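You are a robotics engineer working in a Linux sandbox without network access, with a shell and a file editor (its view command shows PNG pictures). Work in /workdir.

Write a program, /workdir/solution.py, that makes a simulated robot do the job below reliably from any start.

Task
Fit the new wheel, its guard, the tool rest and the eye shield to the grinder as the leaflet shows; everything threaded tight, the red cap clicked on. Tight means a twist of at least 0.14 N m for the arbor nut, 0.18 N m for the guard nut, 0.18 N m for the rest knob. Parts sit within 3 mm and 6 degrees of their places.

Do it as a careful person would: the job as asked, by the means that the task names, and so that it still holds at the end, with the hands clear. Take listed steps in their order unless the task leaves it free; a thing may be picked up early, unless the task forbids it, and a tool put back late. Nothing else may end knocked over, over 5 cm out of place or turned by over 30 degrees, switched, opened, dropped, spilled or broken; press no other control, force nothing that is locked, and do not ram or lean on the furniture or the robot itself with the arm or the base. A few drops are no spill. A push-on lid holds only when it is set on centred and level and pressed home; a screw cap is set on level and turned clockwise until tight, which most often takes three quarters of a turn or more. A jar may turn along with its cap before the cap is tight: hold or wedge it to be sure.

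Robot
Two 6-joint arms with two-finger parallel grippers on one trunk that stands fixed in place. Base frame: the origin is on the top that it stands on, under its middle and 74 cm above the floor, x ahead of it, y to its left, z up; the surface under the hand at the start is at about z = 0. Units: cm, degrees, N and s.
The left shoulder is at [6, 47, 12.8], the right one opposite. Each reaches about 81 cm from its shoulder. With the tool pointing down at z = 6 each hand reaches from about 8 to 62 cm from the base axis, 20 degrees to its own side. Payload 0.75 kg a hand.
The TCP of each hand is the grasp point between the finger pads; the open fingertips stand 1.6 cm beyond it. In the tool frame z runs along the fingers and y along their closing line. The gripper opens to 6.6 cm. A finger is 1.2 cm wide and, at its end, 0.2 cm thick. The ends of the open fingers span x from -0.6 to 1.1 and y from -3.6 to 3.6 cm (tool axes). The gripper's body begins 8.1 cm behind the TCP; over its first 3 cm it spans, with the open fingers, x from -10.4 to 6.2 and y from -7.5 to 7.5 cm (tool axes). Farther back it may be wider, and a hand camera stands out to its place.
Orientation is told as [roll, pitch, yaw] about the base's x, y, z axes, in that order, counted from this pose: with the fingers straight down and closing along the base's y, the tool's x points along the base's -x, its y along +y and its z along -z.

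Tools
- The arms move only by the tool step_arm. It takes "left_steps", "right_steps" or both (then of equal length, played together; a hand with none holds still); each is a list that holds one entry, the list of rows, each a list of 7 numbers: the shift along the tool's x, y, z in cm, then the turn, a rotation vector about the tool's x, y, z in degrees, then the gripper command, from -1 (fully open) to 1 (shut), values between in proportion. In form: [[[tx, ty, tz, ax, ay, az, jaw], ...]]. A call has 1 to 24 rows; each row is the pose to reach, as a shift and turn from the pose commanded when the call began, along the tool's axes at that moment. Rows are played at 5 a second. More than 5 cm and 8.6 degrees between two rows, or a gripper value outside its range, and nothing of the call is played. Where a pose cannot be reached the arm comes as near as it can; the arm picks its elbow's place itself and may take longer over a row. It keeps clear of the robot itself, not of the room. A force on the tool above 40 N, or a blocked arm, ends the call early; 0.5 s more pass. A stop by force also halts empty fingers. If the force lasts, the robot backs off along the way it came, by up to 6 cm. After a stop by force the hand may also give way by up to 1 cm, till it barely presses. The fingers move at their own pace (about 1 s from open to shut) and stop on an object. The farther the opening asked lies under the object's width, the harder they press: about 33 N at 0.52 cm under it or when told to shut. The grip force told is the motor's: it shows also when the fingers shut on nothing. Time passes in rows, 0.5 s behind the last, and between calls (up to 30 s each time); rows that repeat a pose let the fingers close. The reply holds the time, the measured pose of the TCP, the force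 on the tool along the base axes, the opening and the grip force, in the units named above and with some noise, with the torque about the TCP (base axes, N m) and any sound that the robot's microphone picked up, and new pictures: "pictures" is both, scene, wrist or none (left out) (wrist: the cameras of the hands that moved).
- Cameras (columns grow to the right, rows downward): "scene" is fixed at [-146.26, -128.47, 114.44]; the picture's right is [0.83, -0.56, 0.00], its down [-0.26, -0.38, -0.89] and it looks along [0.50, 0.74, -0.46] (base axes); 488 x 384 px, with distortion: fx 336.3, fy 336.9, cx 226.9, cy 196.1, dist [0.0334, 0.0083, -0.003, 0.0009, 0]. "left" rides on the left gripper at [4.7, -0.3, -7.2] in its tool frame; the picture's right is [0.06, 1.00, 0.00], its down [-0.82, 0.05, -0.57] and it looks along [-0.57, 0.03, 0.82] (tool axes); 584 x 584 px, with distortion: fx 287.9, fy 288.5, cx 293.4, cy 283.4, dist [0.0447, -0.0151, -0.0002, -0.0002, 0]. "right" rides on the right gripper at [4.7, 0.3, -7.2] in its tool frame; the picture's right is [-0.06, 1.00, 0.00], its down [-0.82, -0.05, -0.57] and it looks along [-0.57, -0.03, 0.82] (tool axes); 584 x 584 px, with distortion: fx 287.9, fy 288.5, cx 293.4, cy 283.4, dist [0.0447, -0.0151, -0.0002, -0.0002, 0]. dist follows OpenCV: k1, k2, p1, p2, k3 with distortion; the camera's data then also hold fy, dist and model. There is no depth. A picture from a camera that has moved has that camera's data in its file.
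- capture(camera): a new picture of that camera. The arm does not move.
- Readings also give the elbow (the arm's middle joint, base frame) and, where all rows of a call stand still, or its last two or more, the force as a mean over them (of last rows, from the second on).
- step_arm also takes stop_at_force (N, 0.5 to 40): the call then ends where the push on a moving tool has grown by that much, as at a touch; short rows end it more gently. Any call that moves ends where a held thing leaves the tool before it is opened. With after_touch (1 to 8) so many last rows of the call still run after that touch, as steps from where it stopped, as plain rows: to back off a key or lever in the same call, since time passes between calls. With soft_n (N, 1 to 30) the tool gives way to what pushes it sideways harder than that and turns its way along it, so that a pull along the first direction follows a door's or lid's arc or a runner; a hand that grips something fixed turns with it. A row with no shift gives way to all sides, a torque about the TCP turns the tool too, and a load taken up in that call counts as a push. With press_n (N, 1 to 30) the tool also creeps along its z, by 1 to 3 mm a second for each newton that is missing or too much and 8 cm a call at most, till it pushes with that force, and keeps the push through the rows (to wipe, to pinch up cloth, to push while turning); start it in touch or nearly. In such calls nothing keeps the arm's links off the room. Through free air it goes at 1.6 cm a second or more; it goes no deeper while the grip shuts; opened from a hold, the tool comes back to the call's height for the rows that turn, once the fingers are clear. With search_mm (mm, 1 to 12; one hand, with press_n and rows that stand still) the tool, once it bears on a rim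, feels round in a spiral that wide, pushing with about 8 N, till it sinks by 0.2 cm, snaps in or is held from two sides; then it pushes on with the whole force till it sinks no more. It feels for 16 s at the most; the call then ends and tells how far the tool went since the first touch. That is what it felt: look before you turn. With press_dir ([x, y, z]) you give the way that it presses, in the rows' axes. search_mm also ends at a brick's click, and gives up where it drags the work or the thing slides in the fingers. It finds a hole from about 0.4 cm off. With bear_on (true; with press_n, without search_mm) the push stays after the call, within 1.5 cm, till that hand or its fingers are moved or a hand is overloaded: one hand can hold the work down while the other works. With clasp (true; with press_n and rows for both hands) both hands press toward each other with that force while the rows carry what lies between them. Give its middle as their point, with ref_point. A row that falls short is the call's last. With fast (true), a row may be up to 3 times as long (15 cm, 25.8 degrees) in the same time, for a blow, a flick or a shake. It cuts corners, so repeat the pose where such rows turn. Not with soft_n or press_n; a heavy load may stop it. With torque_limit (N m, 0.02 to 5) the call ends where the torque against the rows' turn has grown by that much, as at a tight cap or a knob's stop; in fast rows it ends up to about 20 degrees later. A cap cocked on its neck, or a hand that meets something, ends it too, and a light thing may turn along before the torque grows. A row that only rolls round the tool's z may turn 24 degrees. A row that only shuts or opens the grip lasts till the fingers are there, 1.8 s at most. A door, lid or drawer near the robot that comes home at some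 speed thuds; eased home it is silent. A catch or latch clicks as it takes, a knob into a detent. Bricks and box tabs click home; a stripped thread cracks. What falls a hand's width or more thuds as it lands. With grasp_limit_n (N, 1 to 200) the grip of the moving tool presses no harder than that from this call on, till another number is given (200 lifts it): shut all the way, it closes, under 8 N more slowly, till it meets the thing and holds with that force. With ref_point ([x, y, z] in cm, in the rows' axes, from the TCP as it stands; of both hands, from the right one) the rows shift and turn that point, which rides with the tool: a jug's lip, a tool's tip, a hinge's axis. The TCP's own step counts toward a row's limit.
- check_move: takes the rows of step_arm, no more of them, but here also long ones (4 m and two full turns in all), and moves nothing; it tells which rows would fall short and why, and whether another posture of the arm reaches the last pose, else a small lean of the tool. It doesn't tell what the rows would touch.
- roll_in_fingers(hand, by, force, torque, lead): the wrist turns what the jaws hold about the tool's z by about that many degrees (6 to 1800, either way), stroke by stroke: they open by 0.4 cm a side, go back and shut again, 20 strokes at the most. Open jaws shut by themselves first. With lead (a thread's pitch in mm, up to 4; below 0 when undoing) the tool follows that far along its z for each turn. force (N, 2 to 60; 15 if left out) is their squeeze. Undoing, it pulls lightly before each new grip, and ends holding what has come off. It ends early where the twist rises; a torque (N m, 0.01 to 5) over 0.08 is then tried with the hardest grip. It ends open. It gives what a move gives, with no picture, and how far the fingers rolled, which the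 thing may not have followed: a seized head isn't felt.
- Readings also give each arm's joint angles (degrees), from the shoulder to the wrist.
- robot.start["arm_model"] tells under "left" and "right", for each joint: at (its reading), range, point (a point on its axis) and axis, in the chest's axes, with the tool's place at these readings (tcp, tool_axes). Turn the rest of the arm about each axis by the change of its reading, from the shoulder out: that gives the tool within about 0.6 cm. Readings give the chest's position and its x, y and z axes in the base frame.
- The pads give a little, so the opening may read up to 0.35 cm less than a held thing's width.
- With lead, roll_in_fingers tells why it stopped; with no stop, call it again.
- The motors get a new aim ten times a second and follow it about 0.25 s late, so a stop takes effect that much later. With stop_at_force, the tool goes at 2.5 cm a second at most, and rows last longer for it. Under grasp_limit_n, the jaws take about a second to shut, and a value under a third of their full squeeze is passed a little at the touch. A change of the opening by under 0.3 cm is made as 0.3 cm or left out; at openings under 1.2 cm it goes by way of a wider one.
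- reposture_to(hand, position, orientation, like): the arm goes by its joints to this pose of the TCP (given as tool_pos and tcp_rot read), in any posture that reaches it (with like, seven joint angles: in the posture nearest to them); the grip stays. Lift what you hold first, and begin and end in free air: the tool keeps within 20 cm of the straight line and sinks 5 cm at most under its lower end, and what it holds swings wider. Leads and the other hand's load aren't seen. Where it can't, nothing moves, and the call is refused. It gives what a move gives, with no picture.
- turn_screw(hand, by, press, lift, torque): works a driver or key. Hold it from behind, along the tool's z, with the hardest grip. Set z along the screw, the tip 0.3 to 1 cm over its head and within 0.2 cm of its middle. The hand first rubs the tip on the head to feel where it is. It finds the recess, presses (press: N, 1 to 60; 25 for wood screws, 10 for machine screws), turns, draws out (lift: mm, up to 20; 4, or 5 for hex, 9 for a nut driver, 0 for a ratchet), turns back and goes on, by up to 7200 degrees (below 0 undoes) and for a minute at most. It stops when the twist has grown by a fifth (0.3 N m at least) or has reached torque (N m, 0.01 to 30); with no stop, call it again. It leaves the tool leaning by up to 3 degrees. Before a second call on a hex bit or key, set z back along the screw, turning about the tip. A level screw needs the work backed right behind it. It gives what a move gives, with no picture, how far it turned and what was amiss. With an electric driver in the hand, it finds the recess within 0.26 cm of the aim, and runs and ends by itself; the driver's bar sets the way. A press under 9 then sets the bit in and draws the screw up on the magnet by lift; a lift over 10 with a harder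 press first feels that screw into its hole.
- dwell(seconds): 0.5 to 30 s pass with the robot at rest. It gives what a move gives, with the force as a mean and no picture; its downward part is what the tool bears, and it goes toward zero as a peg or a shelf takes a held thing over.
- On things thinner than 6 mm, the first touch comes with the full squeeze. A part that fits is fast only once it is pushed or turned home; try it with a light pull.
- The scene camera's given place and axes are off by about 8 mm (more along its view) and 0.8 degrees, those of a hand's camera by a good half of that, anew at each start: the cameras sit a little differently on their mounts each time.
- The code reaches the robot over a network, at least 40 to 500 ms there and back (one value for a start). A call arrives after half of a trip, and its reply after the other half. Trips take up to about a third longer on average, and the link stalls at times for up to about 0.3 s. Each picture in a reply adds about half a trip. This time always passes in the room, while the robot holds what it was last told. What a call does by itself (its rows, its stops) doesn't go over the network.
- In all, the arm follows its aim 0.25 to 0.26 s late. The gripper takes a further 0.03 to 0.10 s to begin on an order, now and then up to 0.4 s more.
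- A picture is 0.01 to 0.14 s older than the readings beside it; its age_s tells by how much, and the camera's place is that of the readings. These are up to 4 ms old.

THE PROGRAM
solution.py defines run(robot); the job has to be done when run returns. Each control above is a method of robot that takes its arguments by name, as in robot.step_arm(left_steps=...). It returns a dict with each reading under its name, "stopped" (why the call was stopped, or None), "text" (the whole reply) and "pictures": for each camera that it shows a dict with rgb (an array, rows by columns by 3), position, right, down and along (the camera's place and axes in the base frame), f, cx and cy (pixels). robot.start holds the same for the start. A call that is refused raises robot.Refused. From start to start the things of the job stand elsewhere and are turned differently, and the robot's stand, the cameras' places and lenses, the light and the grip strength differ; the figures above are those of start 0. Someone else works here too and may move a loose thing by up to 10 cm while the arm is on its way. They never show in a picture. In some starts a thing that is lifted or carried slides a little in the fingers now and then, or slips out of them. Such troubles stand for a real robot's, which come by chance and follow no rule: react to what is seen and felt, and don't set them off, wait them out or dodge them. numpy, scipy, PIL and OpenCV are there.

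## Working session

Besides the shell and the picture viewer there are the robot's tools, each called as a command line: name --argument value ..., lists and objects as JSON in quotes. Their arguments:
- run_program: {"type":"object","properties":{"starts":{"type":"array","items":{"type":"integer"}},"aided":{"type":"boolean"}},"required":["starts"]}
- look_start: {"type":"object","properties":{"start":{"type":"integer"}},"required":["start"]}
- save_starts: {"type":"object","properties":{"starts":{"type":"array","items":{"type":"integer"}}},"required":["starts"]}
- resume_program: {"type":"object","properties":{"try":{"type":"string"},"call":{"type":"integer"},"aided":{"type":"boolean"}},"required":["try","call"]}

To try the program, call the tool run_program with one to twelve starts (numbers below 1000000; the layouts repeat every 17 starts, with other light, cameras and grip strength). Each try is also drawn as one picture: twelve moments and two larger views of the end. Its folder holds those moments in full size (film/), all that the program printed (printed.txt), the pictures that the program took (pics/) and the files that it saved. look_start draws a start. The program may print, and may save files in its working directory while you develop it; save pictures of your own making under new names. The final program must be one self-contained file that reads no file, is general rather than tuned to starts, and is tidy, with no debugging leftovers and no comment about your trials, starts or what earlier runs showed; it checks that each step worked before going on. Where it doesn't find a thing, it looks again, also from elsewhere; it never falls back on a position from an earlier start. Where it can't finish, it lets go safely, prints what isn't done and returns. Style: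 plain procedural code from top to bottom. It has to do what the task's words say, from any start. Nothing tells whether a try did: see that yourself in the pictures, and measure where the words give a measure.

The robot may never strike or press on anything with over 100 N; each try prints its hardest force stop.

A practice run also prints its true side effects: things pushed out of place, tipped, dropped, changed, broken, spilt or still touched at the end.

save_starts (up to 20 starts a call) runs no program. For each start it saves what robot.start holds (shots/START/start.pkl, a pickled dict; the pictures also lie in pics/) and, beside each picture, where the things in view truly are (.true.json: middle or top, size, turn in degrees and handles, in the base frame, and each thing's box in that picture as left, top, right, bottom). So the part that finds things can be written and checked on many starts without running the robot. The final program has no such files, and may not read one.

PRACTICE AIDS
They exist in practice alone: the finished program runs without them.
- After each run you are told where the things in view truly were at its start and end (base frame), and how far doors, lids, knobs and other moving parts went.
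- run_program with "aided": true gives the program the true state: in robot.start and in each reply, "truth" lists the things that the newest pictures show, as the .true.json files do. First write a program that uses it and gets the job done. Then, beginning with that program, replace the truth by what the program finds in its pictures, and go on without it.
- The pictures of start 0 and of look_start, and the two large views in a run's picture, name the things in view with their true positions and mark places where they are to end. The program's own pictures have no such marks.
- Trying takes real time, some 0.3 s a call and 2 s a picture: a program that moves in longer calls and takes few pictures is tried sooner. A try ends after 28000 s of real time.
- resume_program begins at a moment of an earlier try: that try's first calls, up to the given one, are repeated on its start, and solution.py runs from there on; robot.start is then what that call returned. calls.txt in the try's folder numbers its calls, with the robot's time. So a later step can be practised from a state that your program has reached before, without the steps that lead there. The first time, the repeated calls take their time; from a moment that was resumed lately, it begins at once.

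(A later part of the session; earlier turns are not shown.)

View /tmp/m1.png

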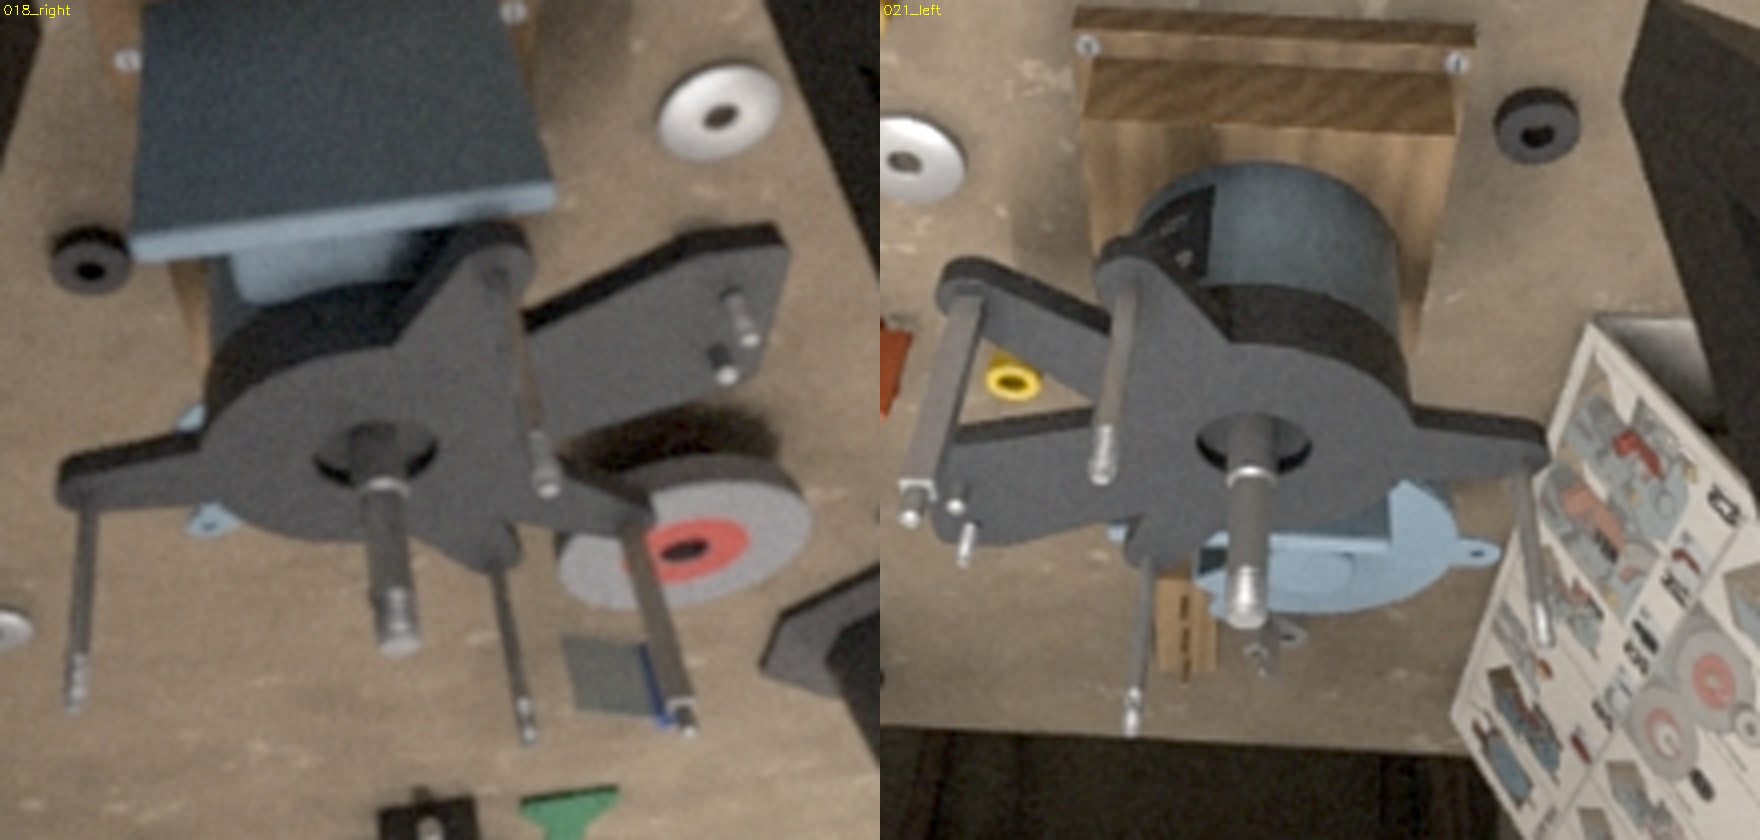

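View /tmp/m2.png

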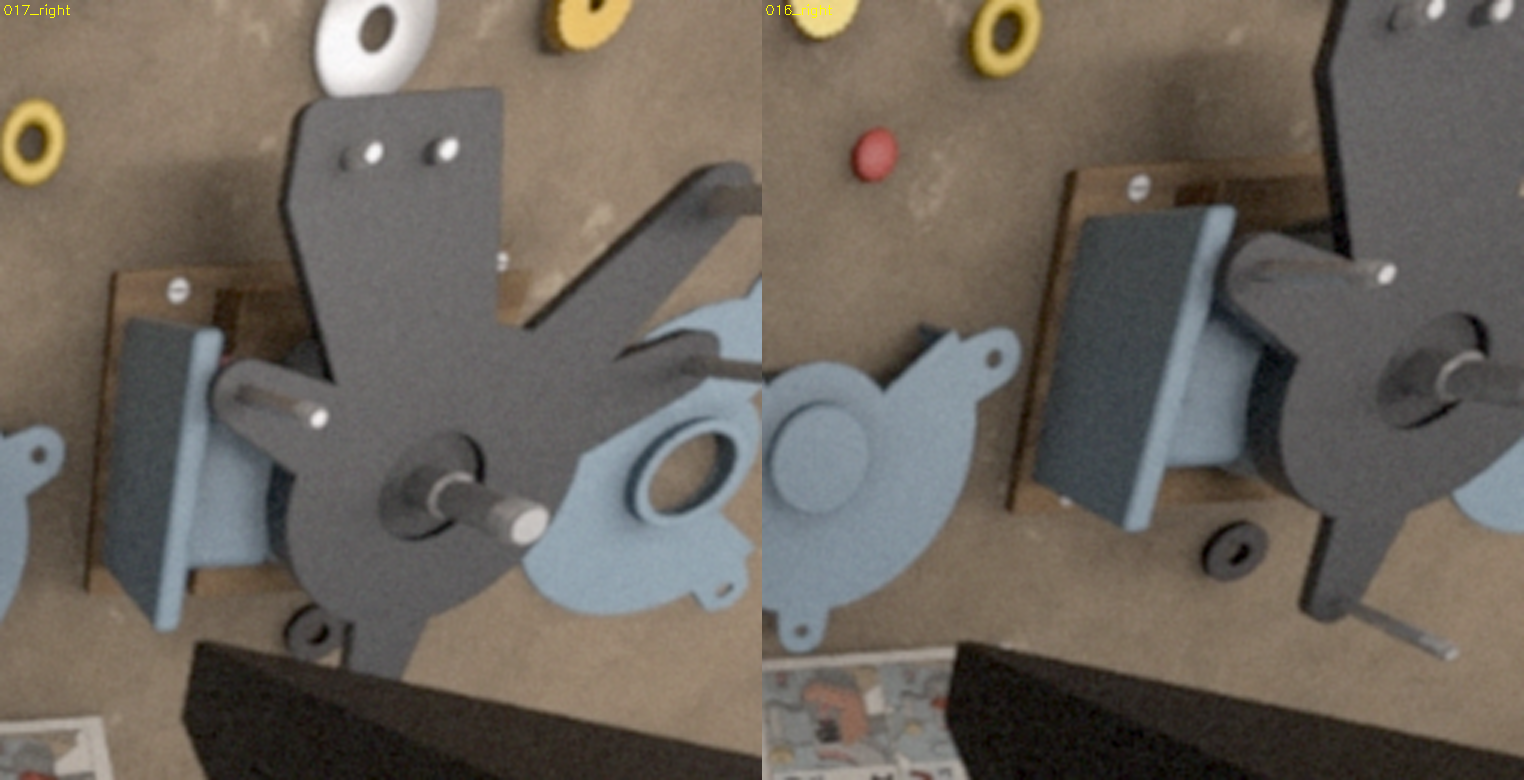

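```bash
cd /workdir; cat > dev/camu.py <<'EOF'
import numpy as np, cv2, json
from scipy.spatial.transform import Rotation as Rot
class Cam:
    def __init__(s,d):
        if isinstance(d,str):
            f=d; d=json.load(open(f[:-4]+'.json')); s.bgr=cv2.imread(f)
        elif 'rgb' in d: s.bgr=d['rgb'][...,::-1].copy()
        s.p=np.array(d['position'],float); R=np.array([d['right'],d['down'],d['along']],float).T
        u,_,vt=np.linalg.svd(R); s.R=u@vt
        s.K=np.array([[d['f'],0,d['cx']],[0,d['fy'],d['cy']],[0,0,1.]]); s.d=np.array(d['dist'],float)
    def proj(s,X):
        X=np.atleast_2d(np.array(X,float)); c=(X-s.p)@s.R
        x=c[:,0]/c[:,2]; y=c[:,1]/c[:,2]; r2=x*x+y*y; k1,k2,p1,p2,k3=s.d
        g=1+k1*r2+k2*r2*r2
        return np.c_[s.K[0,0]*(x*g+2*p1*x*y+p2*(r2+2*x*x))+s.K[0,2], s.K[1,1]*(y*g+p1*(r2+2*y*y)+2*p2*x*y)+s.K[1,2]]
    def ray(s,uv):
        n=cv2.undistortPoints(np.array(uv,float).reshape(-1,1,2),s.K,s.d).reshape(-1,2)
        v=np.c_[n,np.ones(len(n))]@s.R.T
        return v/np.linalg.norm(v,axis=1,keepdims=True)
    def plane(s,uv,z):
        v=s.ray(uv); return s.p+v*((z-s.p[2])/v[:,2])[:,None]
def tri(obs):
    A=np.zeros((3,3)); b=np.zeros(3)
    for c,uv in obs:
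        v=c.ray(uv)[0]; M=np.eye(3)-np.outer(v,v); A+=M; b+=M@c.p
    X=np.linalg.solve(A,b); return X,[round(float(np.linalg.norm(c.proj(X)[0]-uv)),1) for c,uv in obs]
EOF
cat > /tmp/t.py <<'EOF'
import sys; sys.path.insert(0,'/workdir/dev')
from camu import *
np.set_printoptions(precision=2,suppress=True)
P='runs/003_start0/pics/'
a,b,c,d=[Cam(P+x+'.png') for x in ('018_right','021_left','017_right','016_right')]
A=lambda x,y:(a,np.array([200+x/4,240+y/4])); B=lambda x,y:(b,np.array([200+(x-880)/4,240+y/4])); C=lambda x,y:(c,np.array([330+x/3,y/3])); D=lambda x,y:(d,np.array([330+(x-762)/3,y/3]))
print('shaft top',tri([A(400,645),B(1246,618),C(530,525)]))
print('shaft shoulder',tri([A(385,490),B(1250,478),C(450,497),D(1460,375)]))
print('studR top',tri([A(548,487),B(1133,730),C(318,417),D(1387,273)]))
print('studR foot',tri([A(495,280),B(1148,555),C(245,398),D(1262,268)]))
print('stud far top',tri([A(73,705),B(1545,640),D(1452,654)]))
print('stud far foot',tri([A(88,505),B(1520,465),D(1340,603)]))
print('stud L top',tri([A(528,738),B(1101,474)]))
print('post top',tri([A(688,732),B(911,518)]))
print('pin1',tri([A(750,338),B(964,560),C(373,153),D(1436,10)]))
print('pin2',tri([A(728,375),B(956,506),C(448,149),D(1502,10)]))
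print('flange 26.5,-2.1',tri([A(720,116),B(905,162),C(378,27)]))
print('nut 49.9 1.3',tri([A(90,270),B(1537,133),C(318,635),D(1240,552)]))
L=[Cam(P+x+'.png') for x in ('002_right','004_right','005_right','008_right','009_right','010_right')]
def Q(i,x,y): return (L[i],np.array([583-(x-584*(i%3)),583-(y-584*(i//3))],float))
print('leaf BL',tri([Q(0,238,520),Q(1,716,533),Q(2,1198,547),Q(5,1266,1053)]))
print('leaf BR',tri([Q(2,1656,497),Q(3,390,1024),Q(4,1082,1016)]))
print('leaf TR',tri([Q(3,367,596),Q(4,1079,620)]))
EOF
python3 /tmp/t.py
```

```text
shaft top (array([40.8 , -2.67, 17.85]), [13.2, 5.9, 9.4])
shaft shoulder (array([41.11, -2.76, 13.68]), [12.0, 2.8, 9.3, 6.4])
studR top (array([37.69, -9.85, 18.24]), [15.3, 5.3, 11.1, 5.2])
studR foot (array([37.96, -9.77, 12.69]), [10.9, 2.5, 8.8, 4.5])
stud far top (array([48.87, -2.68, 18.15]), [13.3, 6.8, 4.4])
stud far foot (array([49.15, -2.83, 12.82]), [9.9, 4.7, 4.0])
stud L top (array([37.15,  2.41, 17.2 ]), [1.4, 1.5])
post top (array([32.84,  1.3 , 17.85]), [2.1, 2.1])
pin1 (array([32.17, -8.1 , 13.88]), [12.4, 2.8, 12.5, 7.3])
pin2 (array([32.16, -5.8 , 13.24]), [11.8, 2.9, 12.7, 8.3])
flange 26.5,-2.1 (array([28.28, -3.01,  0.72]), [7.8, 2.7, 10.6])
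nut 49.9 1.3 (array([51.24,  0.69,  1.39]), [7.0, 1.0, 5.2, 3.9])
leaf BL (array([56.49, -8.48, -2.4 ]), [15.0, 10.3, 4.9, 10.7])
leaf BR (array([ 56.37, -52.44,  -0.11]), [2.4, 5.0, 5.3])
leaf TR (array([ 70.85, -50.83,  27.65]), [4.7, 4.3])
```

```bash
cd /workdir; python3 -c "
import pickle
L=pickle.load(open('runs/003_start0/log.pkl','rb'))
for i in (11,12,13,15): print(i,L[i]['text'],'\n')
print(L[12].keys())
"; which gcc g++ cc; python3 -c "import torch" ; python3 -c "import mujoco"; python3 -c "import matplotlib; print(matplotlib.__version__)"; python3 -c "import sklearn";python3 -c "import numba"; pip list 2>/dev/null; python3 --version
```

```text
11 time: 25.3
left_tool_pos: [30.05, 46.99, 33.71]
left_tcp_rot: [0.3, 0.4, -0.3]
left_wrist_force: [-0.1, -0.5, -0.1]
left_ft_torque: [0.01, 0.0, -0.05]
left_gripper_width: 6.6
left_finger_force: 0.0
left_joint angles: [0.3, -18.6, 0.0, 88.0, -0.3, 111.0, -0.1]
left_elbow: [2.1, 47.0, 43.08]
right_tool_pos: [39.51, -30.24, 38.82]
right_tcp_rot: [1.3, -2.3, 0.2]
right_wrist_force: [-7.9, -4.0, -10.8]
right_ft_torque: [0.33, -0.72, -0.04]
right_gripper_width: 6.6
right_finger_force: 0.0
right_joint angles: [26.5, 13.2, 0.0, 39.7, 0.2, 124.5, 26.3]
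right_elbow: [17.31, -41.39, 40.7]
right hand out of reach, approached as far as the arm can: row 3 (row 3: joint 5 at its end (1 is at the shoulder); short by 2.7 cm and 0.0 degrees)
right joints allow a turn about the tool's z of: [140.0, -200.0]
chest position: [0.0, 0.01, 12.81]
chest axes: [[1.0, 0.0, 0.0], [0.0, 1.0, 0.0], [0.0, 0.0, 1.0]] 

12 time: 26.4
left_tool_pos: [30.05, 46.99, 33.71]
left_tcp_rot: [0.3, 0.4, -0.3]
left_wrist_force: [0.8, -0.1, 0.4]
left_ft_torque: [-0.02, 0.0, 0.0]
left_gripper_width: 6.6
left_finger_force: 0.1
left_joint angles: [0.3, -18.6, 0.0, 88.0, -0.3, 111.0, -0.1]
left_elbow: [2.1, 47.0, 43.08]
right_tool_pos: [39.68, -29.99, 38.67]
right_tcp_rot: [1.4, -2.3, 0.1]
right_wrist_force: [-8.9, -4.4, -13.1]
right_ft_torque: [0.5, -1.04, -0.01]
right_gripper_width: 6.6
right_finger_force: 0.1
right_joint angles: [26.7, 13.6, 0.0, 39.3, 0.3, 124.4, 26.7]
right_elbow: [17.5, -41.21, 40.6]
right hand out of reach, approached as far as the arm can: row 1 (row 1: joint 5 at its end (1 is at the shoulder); short by 2.7 cm and 3.0 degrees)
right joints allow a turn about the tool's z of: [140.0, -200.0]
chest position: [0.0, 0.01, 12.81]
chest axes: [[1.0, 0.0, 0.0], [0.0, 1.0, 0.0], [0.0, 0.0, 1.0]] 

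13 time: 28.5
left_tool_pos: [30.05, 46.99, 33.72]
left_tcp_rot: [0.3, 0.4, -0.3]
left_wrist_force: [-0.2, 0.7, 0.9]
left_ft_torque: [0.02, -0.02, 0.01]
left_gripper_width: 6.6
left_finger_force: 0.0
left_joint angles: [0.3, -18.6, 0.0, 88.0, -0.3, 111.0, -0.1]
left_elbow: [2.1, 47.0, 43.08]
right_tool_pos: [37.04, -21.06, 37.02]
right_tcp_rot: [1.4, -1.8, 0.3]
right_wrist_force: [-7.9, -8.0, -13.1]
right_ft_torque: [0.88, -0.95, 0.02]
right_gripper_width: 6.6
right_finger_force: 0.0
right_joint angles: [39.9, 19.3, 0.0, 34.1, 0.0, 124.3, 39.5]
right_elbow: [17.91, -36.99, 39.11]
right hand out of reach, approached as far as the arm can: row 4 (row 4: joint 5 at its end (1 is at the shoulder); short by 1.8 cm and 0.0 degrees)
right joints allow a turn about the tool's z of: [130.0, -210.0]
chest position: [0.0, 0.01, 12.81]
chest axes: [[1.0, 0.0, 0.0], [0.0, 1.0, 0.0], [0.0, 0.0, 1.0]] 

15 time: 36.0
left_tool_pos: [30.04, 46.99, 33.72]
left_tcp_rot: [0.3, 0.3, -0.3]
left_wrist_force: [-0.5, -0.2, 0.0]
left_ft_torque: [-0.01, 0.02, 0.02]
left_gripper_width: 6.6
left_finger_force: 0.1
left_joint angles: [0.3, -18.6, 0.0, 88.0, -0.3, 111.0, -0.1]
left_elbow: [2.1, 47.0, 43.08]
right_tool_pos: [39.67, -29.42, 38.97]
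right_tcp_rot: [1.9, -3.2, 10.0]
right_wrist_force: [-7.1, -2.5, -10.4]
right_ft_torque: [0.53, -0.87, 0.05]
right_gripper_width: 6.6
right_finger_force: 0.1
right_joint angles: [27.1, 14.1, 0.0, 37.9, 1.1, 124.4, 17.6]
right_elbow: [17.72, -40.99, 40.39]
right hand out of reach, approached as far as the arm can: row 12 (row 12: joint 5 at its end (1 is at the shoulder); short by 0.6 cm and 3.0 degrees)
right joints allow a turn about the tool's z of: [150.0, -190.0]
chest position: [0.0, 0.01, 12.81]
chest axes: [[1.0, 0.0, 0.0], [0.0, 1.0, 0.0], [0.0, 0.0, 1.0]] 

dict_keys(['stopped', 'text', 'time', 'left_tool_pos', 'left_tcp_rot', 'left_wrist_force', 'left_ft_torque', 'left_gripper_width', 'left_finger_force', 'left_joint angles', 'left_elbow', 'right_tool_pos', 'right_tcp_rot', 'right_wrist_force', 'right_ft_torque', 'right_gripper_width', 'right_finger_force', 'right_joint angles', 'right_elbow', 'right hand out of reach, approached as far as the arm can', "right joints allow a turn about the tool's z of", 'chest position', 'chest axes', 'truth', 'pictures'])
Python 3.13.15which: no gcc in (/usr/local/sbin:/usr/local/bin:/usr/sbin:/usr/bin:/sbin:/bin)
which: no g++ in (/usr/local/sbin:/usr/local/bin:/usr/sbin:/usr/bin:/sbin:/bin)
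which: no cc in (/usr/local/sbin:/usr/local/bin:/usr/sbin:/usr/bin:/sbin:/bin)
Traceback (most recent call last):
  File "<string>", line 1, in <module>
    import torch
ModuleNotFoundError: No module named 'torch'
Traceback (most recent call last):
  File "<string>", line 1, in <module>
    import matplotlib; print(matplotlib.__version__)
    ^^^^^^^^^^^^^^^^^
ModuleNotFoundError: No module named 'matplotlib'
Traceback (most recent call last):
  File "<string>", line 1, in <module>
    import sklearn
ModuleNotFoundError: No module named 'sklearn'
Traceback (most recent call last):
  File "<string>", line 1, in <module>
    import numba
ModuleNotFoundError: No module named 'numba'
```

```bash
cd /workdir; cat > /tmp/t.py <<'EOF'
import sys; sys.path.insert(0,'/workdir/dev')
from camu import *
import glob
np.set_printoptions(precision=2,suppress=True)
for s in range(17):
    t=json.load(open(f'shots/{s}/pics/000_scene.true.json'))['things']
    h=[x for x in t if x['name']=='guard hood']
    out=[]
    for cam in ('right','left'):
        c=Cam(f'shots/{s}/pics/000_{cam}.png')
        g=cv2.cvtColor(c.bgr,cv2.COLOR_BGR2GRAY).astype(float)
        nz=(g-cv2.GaussianBlur(g,(0,0),1.5))[430:500,250:330]
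        out.append((cam,round(g[:200].mean()),round(nz.std(),2),c.K[0,0],c.K[0,2],c.K[1,2],c.d[:2]))
    print(s,[(x['centre'],x['yaw']) for x in h],out)
    print('     ',[(x['name'],x['tilt'],x['size']) for x in t if x['tilt']!=0 or x['name'] in('tool rest',)])
c=Cam('shots/6/pics/000_right.png'); print(c.plane([[(1112-876)*4/3,(530-330)*4/3]],0))
EOF
python3 /tmp/t.py
```

```text
0 [([45.0, -22.1, 3.1], -91.0)] [('right', 76, np.float64(7.76), np.float64(287.9), np.float64(293.4), np.float64(283.4), array([ 0.04, -0.02])), ('left', 111, np.float64(1.53), np.float64(287.9), np.float64(293.4), np.float64(283.4), array([ 0.04, -0.02]))]
      [('tool rest', 0, [5.7, 4.3, 5.2])]
1 [([45.7, -43.5, 3.1], -90.0)] [('right', 89, np.float64(7.01), np.float64(287.9), np.float64(293.4), np.float64(283.4), array([ 0.04, -0.02])), ('left', 112, np.float64(1.63), np.float64(287.9), np.float64(293.4), np.float64(283.4), array([ 0.04, -0.02]))]
      []
2 [([36.7, -15.2, 3.1], -92.0)] [('right', 74, np.float64(7.53), np.float64(287.9), np.float64(293.4), np.float64(283.4), array([ 0.04, -0.02])), ('left', 92, np.float64(0.85), np.float64(287.9), np.float64(293.4), np.float64(283.4), array([ 0.04, -0.02]))]
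      [('tool rest', 0, [5.7, 4.3, 5.2])]
3 [([44.9, -23.0, 3.1], -89.0)] [('right', 87, np.float64(7.35), np.float64(287.9), np.float64(293.4), np.float64(283.4), array([ 0.04, -0.02])), ('left', 110, np.float64(1.36), np.float64(287.9), np.float64(293.4), np.float64(283.4), array([ 0.04, -0.02]))]
      [('tool rest', 0, [5.7, 4.3, 5.2])]
4 [([45.7, -23.5, 3.1], -90.0)] [('right', 77, np.float64(9.16), np.float64(287.9), np.float64(293.4), np.float64(283.4), array([ 0.04, -0.02])), ('left', 144, np.float64(0.59), np.float64(287.9), np.float64(293.4), np.float64(283.4), array([ 0.04, -0.02]))]
      [('tool rest', 0, [5.7, 4.3, 5.2])]
5 [([38.2, -16.6, 3.1], -97.0)] [('right', 85, np.float64(13.61), np.float64(287.9), np.float64(293.4), np.float64(283.4), array([ 0.04, -0.02])), ('left', 115, np.float64(1.52), np.float64(287.9), np.float64(293.4), np.float64(283.4), array([ 0.04, -0.02]))]
      [('tool rest', 0, [5.7, 4.3, 5.2])]
6 [([40.2, -17.6, 3.1], -89.0)] [('right', 97, np.float64(5.38), np.float64(287.9), np.float64(293.4), np.float64(283.4), array([ 0.04, -0.02])), ('left', 100, np.float64(0.96), np.float64(287.9), np.float64(293.4), np.float64(283.4), array([ 0.04, -0.02]))]
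      [('tool rest', 0, [5.7, 4.3, 5.2])]
7 [([37.9, -13.8, 3.1], -76.0)] [('right', 77, np.float64(11.87), np.float64(287.9), np.float64(293.4), np.float64(283.4), array([ 0.04, -0.02])), ('left', 105, np.float64(1.18), np.float64(287.9), np.float64(293.4), np.float64(283.4), array([ 0.04, -0.02]))]
      [('tool rest', 0, [5.7, 4.3, 5.2])]
8 [([43.0, -21.7, 3.1], 99.0)] [('right', 77, np.float64(6.2), np.float64(287.9), np.float64(293.4), np.float64(283.4), array([ 0.04, -0.02])), ('left', 118, np.float64(0.59), np.float64(287.9), np.float64(293.4), np.float64(283.4), array([ 0.04, -0.02]))]
      [('tool rest', 0, [5.7, 4.3, 5.2])]
9 [([40.7, -18.5, 3.1], -90.0)] [('right', 76, np.float64(11.02), np.float64(287.9), np.float64(293.4), np.float64(283.4), array([ 0.04, -0.02])), ('left', 84, np.float64(2.16), np.float64(287.9), np.float64(293.4), np.float64(283.4), array([ 0.04, -0.02]))]
      [('tool rest', 0, [5.7, 4.3, 5.2])]
10 [([45.7, -18.5, 3.1], -90.0)] [('right', 67, np.float64(6.33), np.float64(287.9), np.float64(293.4), np.float64(283.4), array([ 0.04, -0.02])), ('left', 88, np.float64(0.61), np.float64(287.9), np.float64(293.4), np.float64(283.4), array([ 0.04, -0.02]))]
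      [('tool rest', 0, [5.7, 4.3, 5.2])]
11 [([40.7, -28.5, 3.1], -90.0)] [('right', 83, np.float64(8.32), np.float64(287.9), np.float64(293.4), np.float64(283.4), array([ 0.04, -0.02])), ('left', 106, np.float64(0.86), np.float64(287.9), np.float64(293.4), np.float64(283.4), array([ 0.04, -0.02]))]
      [('tool rest', 0, [5.7, 4.3, 5.2])]
12 [([34.2, -15.2, 3.1], -100.0)] [('right', 80, np.float64(13.88), np.float64(287.9), np.float64(293.4), np.float64(283.4), array([ 0.04, -0.02])), ('left', 109, np.float64(0.69), np.float64(287.9), np.float64(293.4), np.float64(283.4), array([ 0.04, -0.02]))]
      [('tool rest', 0, [5.7, 4.3, 5.2])]
13 [([28.4, -17.2, 3.1], -177.0)] [('right', 81, np.float64(9.64), np.float64(287.9), np.float64(293.4), np.float64(283.4), array([ 0.04, -0.02])), ('left', 112, np.float64(0.99), np.float64(287.9), np.float64(293.4), np.float64(283.4), array([ 0.04, -0.02]))]
      [('tool rest', 0, [5.7, 4.3, 5.2])]
14 [([40.3, -24.7, 3.1], -92.0)] [('right', 72, np.float64(6.35), np.float64(287.9), np.float64(293.4), np.float64(283.4), array([ 0.04, -0.02])), ('left', 91, np.float64(1.16), np.float64(287.9), np.float64(293.4), np.float64(283.4), array([ 0.04, -0.02]))]
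      [('tool rest', 0, [5.7, 4.3, 5.2])]
15 [([44.1, -20.4, 3.1], -90.0)] [('right', 79, np.float64(6.33), np.float64(287.9), np.float64(293.4), np.float64(283.4), array([ 0.04, -0.02])), ('left', 114, np.float64(1.43), np.float64(287.9), np.float64(293.4), np.float64(283.4), array([ 0.04, -0.02]))]
      [('tool rest', 0, [5.7, 4.3, 5.2])]
16 [([45.2, -21.9, 3.1], -89.0)] [('right', 74, np.float64(11.83), np.float64(287.9), np.float64(293.4), np.float64(283.4), array([ 0.04, -0.02])), ('left', 94, np.float64(0.62), np.float64(287.9), np.float64(293.4), np.float64(283.4), array([ 0.04, -0.02]))]
      [('tool rest', 0, [5.7, 4.3, 5.2])]
[[ 49.66 -44.74   0.  ]]
```

```bash
cd /workdir; cat > dev/x_base.py <<'EOF'
import numpy as np, pickle, time, math
from scipy.spatial.transform import Rotation as Rot
np.set_printoptions(precision=2,suppress=True,linewidth=200)
R0=np.diag([-1.,1.,-1.])
def rx(a): c,s=math.cos(math.radians(a)),math.sin(math.radians(a)); return np.array([[1,0,0],[0,c,-s],[0,s,c]])
def ry(a): c,s=math.cos(math.radians(a)),math.sin(math.radians(a)); return np.array([[c,0,s],[0,1,0],[-s,0,c]])
def rz(a): c,s=math.cos(math.radians(a)),math.sin(math.radians(a)); return np.array([[c,-s,0],[s,c,0],[0,0,1]])
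def rpy(r,p,y): return rz(y)@ry(p)@rx(r)@R0
def ori(az,tilt): return rz(az)@ry(-tilt)@R0
SH={'left':np.array([6,47,12.8]),'right':np.array([6,-47,12.8])}
M=np.array([[0,0,1.],[0,1,0],[-1,0,0]])
LO=np.array([-175,-104,2,-175,-105,-175.]); HI=np.array([175,70,178,175,126,175.])
def fk(h,q):
    R1=rz(q[0]); e=SH[h]+R1@ry(q[1])@[5.955,0,30]; R3=R1@ry(q[1]+q[2]-90); w=e+R3@[30,0,0]
    R=R3@rx(q[3])@ry(q[4])@rx(q[5])@M
    return w+20*R[:,2],R
def ik(h,p,R):
    w=p-20*R[:,2]-SH[h]; q1=math.degrees(math.atan2(w[1],w[0])); r=math.hypot(w[0],w[1]); d=np.linalg.norm(w); a=math.hypot(5.955,30)
    c=(d*d-a*a-900)/(60*a)
    if c>1: return None
    bend=math.acos(c); off=math.degrees(math.atan2(5.955,30))
    q2=math.degrees(math.atan2(r,w[2])-math.atan2(30*math.sin(bend),a+30*c))-off; q3=math.degrees(bend)+off
    W=(rz(q1)@ry(q2+q3-90)).T@R@M.T
    q5=math.degrees(math.acos(np.clip(W[0,0],-1,1))); q4=math.degrees(math.atan2(W[1,0],-W[2,0])); q6=math.degrees(math.atan2(W[0,1],W[0,2]))
    return np.array([q1,q2,q3,q4,q5,q6])
def qread(r,h):
    q=np.array(r[h+'_joint angles'])[[0,1,3,4,5,6]]
    return q*[-1,1,1,-1,1,-1] if h=='left' else q
S={'last':None,'jaw':{'left':-1.,'right':-1.},'log':[],'cmd':{}}
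def pose(h):
    r=S['last']; return np.array(r[h+'_tool_pos'],float), rpy(*r[h+'_tcp_rot'])
def keep(r,tag=None):
    S['last']={**(S['last'] or {}),**r}; r['cmd']=dict(S['cmd']); r['tag']=tag; r['jaw']=dict(S['jaw']); S['log'].append(r); return r
def begin(robot):
    keep(robot.start)
    for h in SH: S['cmd'][h]=pose(h)
def send(robot,h,poses,tag=None,**kw):
    p0,Ra=S['cmd'][h]
    rows=[[*map(float,Ra.T@(p-p0)),*map(float,Rot.from_matrix(Ra.T@R).as_rotvec(degrees=True)),float(S['jaw'][h])] for p,R in poses]
    kw={k:v for k,v in kw.items() if v is not None}
    r=robot.step_arm(**{h+'_steps':[rows]},**kw); S['cmd'][h]=poses[-1]
    keep(r,tag)
    odd=[k+': '+str(r[k]) for k in r if not k.startswith(('left_','right_','chest')) and 'joints allow' not in k and k not in('stopped','text','time','truth','pictures','cmd','tag','jaw')]
    qc=ik(h,*poses[-1])
    print(len(S['log'])-1,tag,h,'cmd',poses[-1][0],'err',pose(h)[0]-poses[-1][0],'dq',qread(r,h)-qc if qc is not None else None,'F',r[h+'_wrist_force'],'w',r[h+'_gripper_width'],r['stopped'],odd,'t',r['time'])
    return r
def move(robot,h,p,R,jaw=None,step=3.0,astep=7.0,hold=1,pictures=None,tag=None,**kw):
    if jaw is not None: S['jaw'][h]=jaw
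    p=np.array(p,float); p0,Ra=S['cmd'][h]
    q=ik(h,p,R)
    if q is None or (q<LO+2).any() or (q>HI-2).any(): print('UNREACHABLE',h,p,q); return None
    w=Rot.from_matrix(Ra.T@R).as_rotvec(degrees=True)
    n=max(1,int(np.ceil(max(np.linalg.norm(p-p0)/step,np.linalg.norm(w)/astep))))
    ps=[(p0+(p-p0)*(i+1)/n,Ra@Rot.from_rotvec(w*(i+1)/n,degrees=True).as_matrix()) for i in range(n)]+[(p,R)]*hold
    while len(ps)>24: send(robot,h,ps[:20],**kw); ps=ps[20:]
    return send(robot,h,ps,tag,pictures=pictures,**kw)
def movej(robot,h,q,hold=1,pictures=None,tag=None,**kw):
    q0=ik(h,*S['cmd'][h]); q=np.array(q,float); n=1
    while True:
        ps=[fk(h,q0+(q-q0)*i/n) for i in range(n+1)]
        if max(max(np.linalg.norm(a[0]-b[0])/4.0,np.degrees(Rot.from_matrix(a[1].T@b[1]).magnitude())/8) for a,b in zip(ps,ps[1:]))<=1: break
        n+=1
    ps=ps[1:]+[ps[-1]]*hold
    while len(ps)>24: send(robot,h,ps[:20],**kw); ps=ps[20:]
    return send(robot,h,ps,tag,pictures=pictures,**kw)
def goj(robot,h,p,R,**kw):
    q=ik(h,np.array(p,float),R)
    if q is None or (q<LO+2).any() or (q>HI-2).any(): print('UNREACHABLE',h,p,q); return None
    return movej(robot,h,q,**kw)
def save(): pickle.dump(S['log'],open('log.pkl','wb'))
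EOF
cat > /tmp/t.py <<'EOF'
exec(open('/workdir/dev/x_base.py').read())
L=pickle.load(open('runs/003_start0/log.pkl','rb'))
for r in L[::2]:
  for h in SH:
    p,R=np.array(r[h+'_tool_pos']),rpy(*r[h+'_tcp_rot']); q=qread(r,h)
    print(h,fk(h,q)[0]-p,ik(h,p,R)-q)
for r in L:
  for h,c in r['pictures'].items():
    if h=='scene': continue
    p,R=np.array(r[h+'_tool_pos']),rpy(*r[h+'_tcp_rot'])
    print(h,R.T@(c['position']-p), np.round(R.T@c['right'],4).tolist(),np.round(R.T@c['along'],4).tolist())
EOF
python3 /tmp/t.py
```

```text
left [-0.04 -0.03 -0.  ] [ 0.06  0.07 -0.06  0.01 -0.   -0.07]
right [-0.02 -0.02  0.01] [ 0.03  0.09 -0.08 -0.05  0.05  0.01]
left [-0.06 -0.01 -0.04] [-0.    0.08 -0.15  0.02 -0.03 -0.09]
right [ 0.07 -0.   -0.04] [ 0.05 -1.15  2.19  0.06 -1.07  0.34]
left [-0.05  0.   -0.03] [-0.03  0.12 -0.16  0.02  0.05 -0.01]
right [0.02 0.05 0.04] [-0.03 -0.02  0.08 -0.04  0.03  0.09]
left [-0.04 -0.03 -0.02] [ 0.05  0.09 -0.12  0.02  0.03 -0.03]
right [ 0.   -0.   -0.06] [ 0.01 -0.05 -0.05 -0.01  0.06  0.1 ]
left [-0.04 -0.03 -0.02] [ 0.05  0.09 -0.12  0.02  0.03  0.07]
right [ 0.01 -0.01 -0.05] [ 0.06 -0.09  0.08 -0.11 -0.09  0.14]
left [-0.03 -0.02 -0.02] [ 0.03  0.07 -0.11  0.02  0.03  0.04]
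right [ 0.01 -0.    0.  ] [ 0.01  0.04 -0.06 -0.    0.08  0.1 ]
left [-0.03 -0.02 -0.02] [ 0.03  0.07 -0.11  0.02  0.03  0.04]
right [-0.03  0.01  0.01] [-0.02  0.06 -0.08 -0.03  0.03  0.01]
left [-0.03 -0.02 -0.03] [ 0.03  0.02 -0.08  0.02 -0.04  0.04]
right [ 0.01  0.   -0.03] [-0.03 -0.07  0.05  0.06 -0.05 -0.02]
left [-0.02  0.   -0.01] [ 0.02  0.06 -0.09 -0.02  0.06 -0.07]
right [-0.03 -0.    0.02] [-0.03  0.02  0.02  0.02 -0.06  0.02]
right [ 4.71  0.27 -7.17] [-0.0604, 0.9982, -0.0004] [-0.5742, -0.0343, 0.818]
left [ 4.9  -0.38 -7.22] [0.0604, 0.9982, 0.0004] [-0.5743, 0.0344, 0.8179]
right [ 4.71  0.31 -7.14] [-0.0603, 0.9982, 0.0006] [-0.5751, -0.0352, 0.8174]
right [ 4.7   0.31 -7.12] [-0.0594, 0.9982, 0.0004] [-0.574, -0.0344, 0.8182]
right [ 4.71  0.29 -7.12] [-0.0601, 0.9982, -0.0006] [-0.5747, -0.0341, 0.8176]
right [ 4.7   0.3  -7.15] [-0.0591, 0.9982, -0.001] [-0.5748, -0.0333, 0.8176]
right [ 4.72  0.3  -7.13] [-0.0596, 0.9982, 0.0002] [-0.5742, -0.0343, 0.8179]
right [ 4.72  0.28 -7.11] [-0.0598, 0.9982, -0.0007] [-0.5748, -0.0339, 0.8177]
right [ 4.72  0.29 -7.12] [-0.0602, 0.9982, -0.0007] [-0.5739, -0.0341, 0.8182]
right [ 4.69  0.3  -7.15] [-0.0596, 0.9982, -0.0008] [-0.5745, -0.0336, 0.8179]
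right [ 4.71  0.28 -7.13] [-0.0592, 0.9982, -0.0] [-0.5746, -0.034, 0.8177]
right [ 4.72  0.3  -7.14] [-0.0597, 0.9982, 0.0001] [-0.5744, -0.0344, 0.8179]
right [ 4.7   0.28 -7.14] [-0.06, 0.9982, -0.0008] [-0.5744, -0.0338, 0.8179]
right [ 4.73  0.25 -7.16] [-0.06, 0.9982, 0.0005] [-0.5736, -0.035, 0.8184]
left [ 4.67 -0.39 -7.18] [0.0604, 0.9982, -0.0015] [-0.5737, 0.0358, 0.8183]
```

```bash
cd /workdir; cat dev/x_base.py > solution.py; cat >> solution.py <<'EOF'
CAMP=np.array([4.7,0,-7.2])
def cam_at(c,R): return np.array(c,float)-R@CAMP
def parts(robot,names,avoid):
    seen={}
    for r in S['log']:
        for t in r.get('truth',[]): seen[(t['name'],tuple(t['centre']))]=t
    done=set()
    for (n,c),t in sorted(seen.items(),key=lambda x:x[0][1][1]):
        if n not in names or n in done: continue
        done.add(n); c=np.array(c); h='left' if c[1]>avoid[1] else 'right'
        az0=np.degrees(np.arctan2(*(c-SH[h])[1::-1]))
        big=t['size'][0]>10
        for daz,tilt,off,z in ((0,-15,0,19 if big else 16),(-60,0,7,17 if big else 15.5),(60,15,9,16 if big else 14)):
            R=ori(az0+daz,tilt); u=rz(az0+daz)[:,0]
            p=cam_at([*(c[:2]-off*u[:2]),z],R)
            if np.linalg.norm(p[:2]-avoid)<21: p[2]=max(p[2],12); 
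            if np.linalg.norm(p[:2]-avoid)<17: print('skip',n); continue
            if ik(h,p,R) is None: continue
            pc,Rc=S['cmd'][h]
            if np.linalg.norm(pc[:2]-p[:2])>14:
                move(robot,h,[pc[0],pc[1],22],Rc,hold=0); goj(robot,h,[p[0],p[1],22],R,hold=0)
            elif pc[2]<13: move(robot,h,[pc[0],pc[1],13],Rc,hold=0)
            goj(robot,h,p,R,pictures='wrist',tag=n)
def run(robot):
    begin(robot); y=robot.start['right_tool_pos'][1]
    if abs(y+21.8)<.1:
        up=np.array([.465,0,.885]); n=np.array([-.885,0,.465]); R=ori(0,27)
        move(robot,'right',[42,-21,26],R)
        for s,cols in ((22.5,(0,1,2,3,4,5)),(14,(5,4,3,2,1,0)),(5,(0,1,2,3,4,5))):
            for i in cols:
                c=np.array([56.2,-13-7*i,0])+up*(s+4)+n*13.5
                move(robot,'right',cam_at(c,R),R,pictures='wrist',tag='leaf')
        move(robot,'right',[40,-40,20],ori(0,20))
        q=ik('right',*S['cmd']['right'])
        for j in range(6):
            for d in (3,3.3,3.6,3.3,3.0,2.7,2.4,2.1,1.8,1.5,1.2,0):
                qq=q.copy(); qq[j]+=d; movej(robot,'right',qq,hold=0,tag='j%d'%j)
    elif abs(y+48.15)<.1:
        g=np.array([40.7,-23.5])
        for az,tilt,off,z in ((0,-15,3,35),(30,-10,3,32),(30,0,6,31),(-20,10,9,30),(-60,0,8,31),(-90,15,12,29),(0,30,14,26),(45,30,14,26),(90,20,12,29),(130,10,10,30),(30,50,20,21),(80,50,20,21),(-20,45,20,22),(30,0,6,31)):
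            R=ori(az,tilt); u=rz(az)[:2,0]; p=cam_at([*(g-off*u),z],R); p[2]=max(p[2],22.5)
            goj(robot,'right',p,R,pictures='wrist',tag='grinder')
        parts(robot,['rest knob','spark guard','peg board','guard nut','guard sleeve','guard hood','new grinding wheel','wheel flange'],g)
    else:
        move(robot,'right',[27,-25,28],ori(0,0),pictures='wrist')
        parts(robot,['motor bearing','guard back','wheel flange','tool rest','eye shield','guard sleeve','new grinding wheel'],np.array([32,4]))
    save()
EOF
```

```text
(no output)
```

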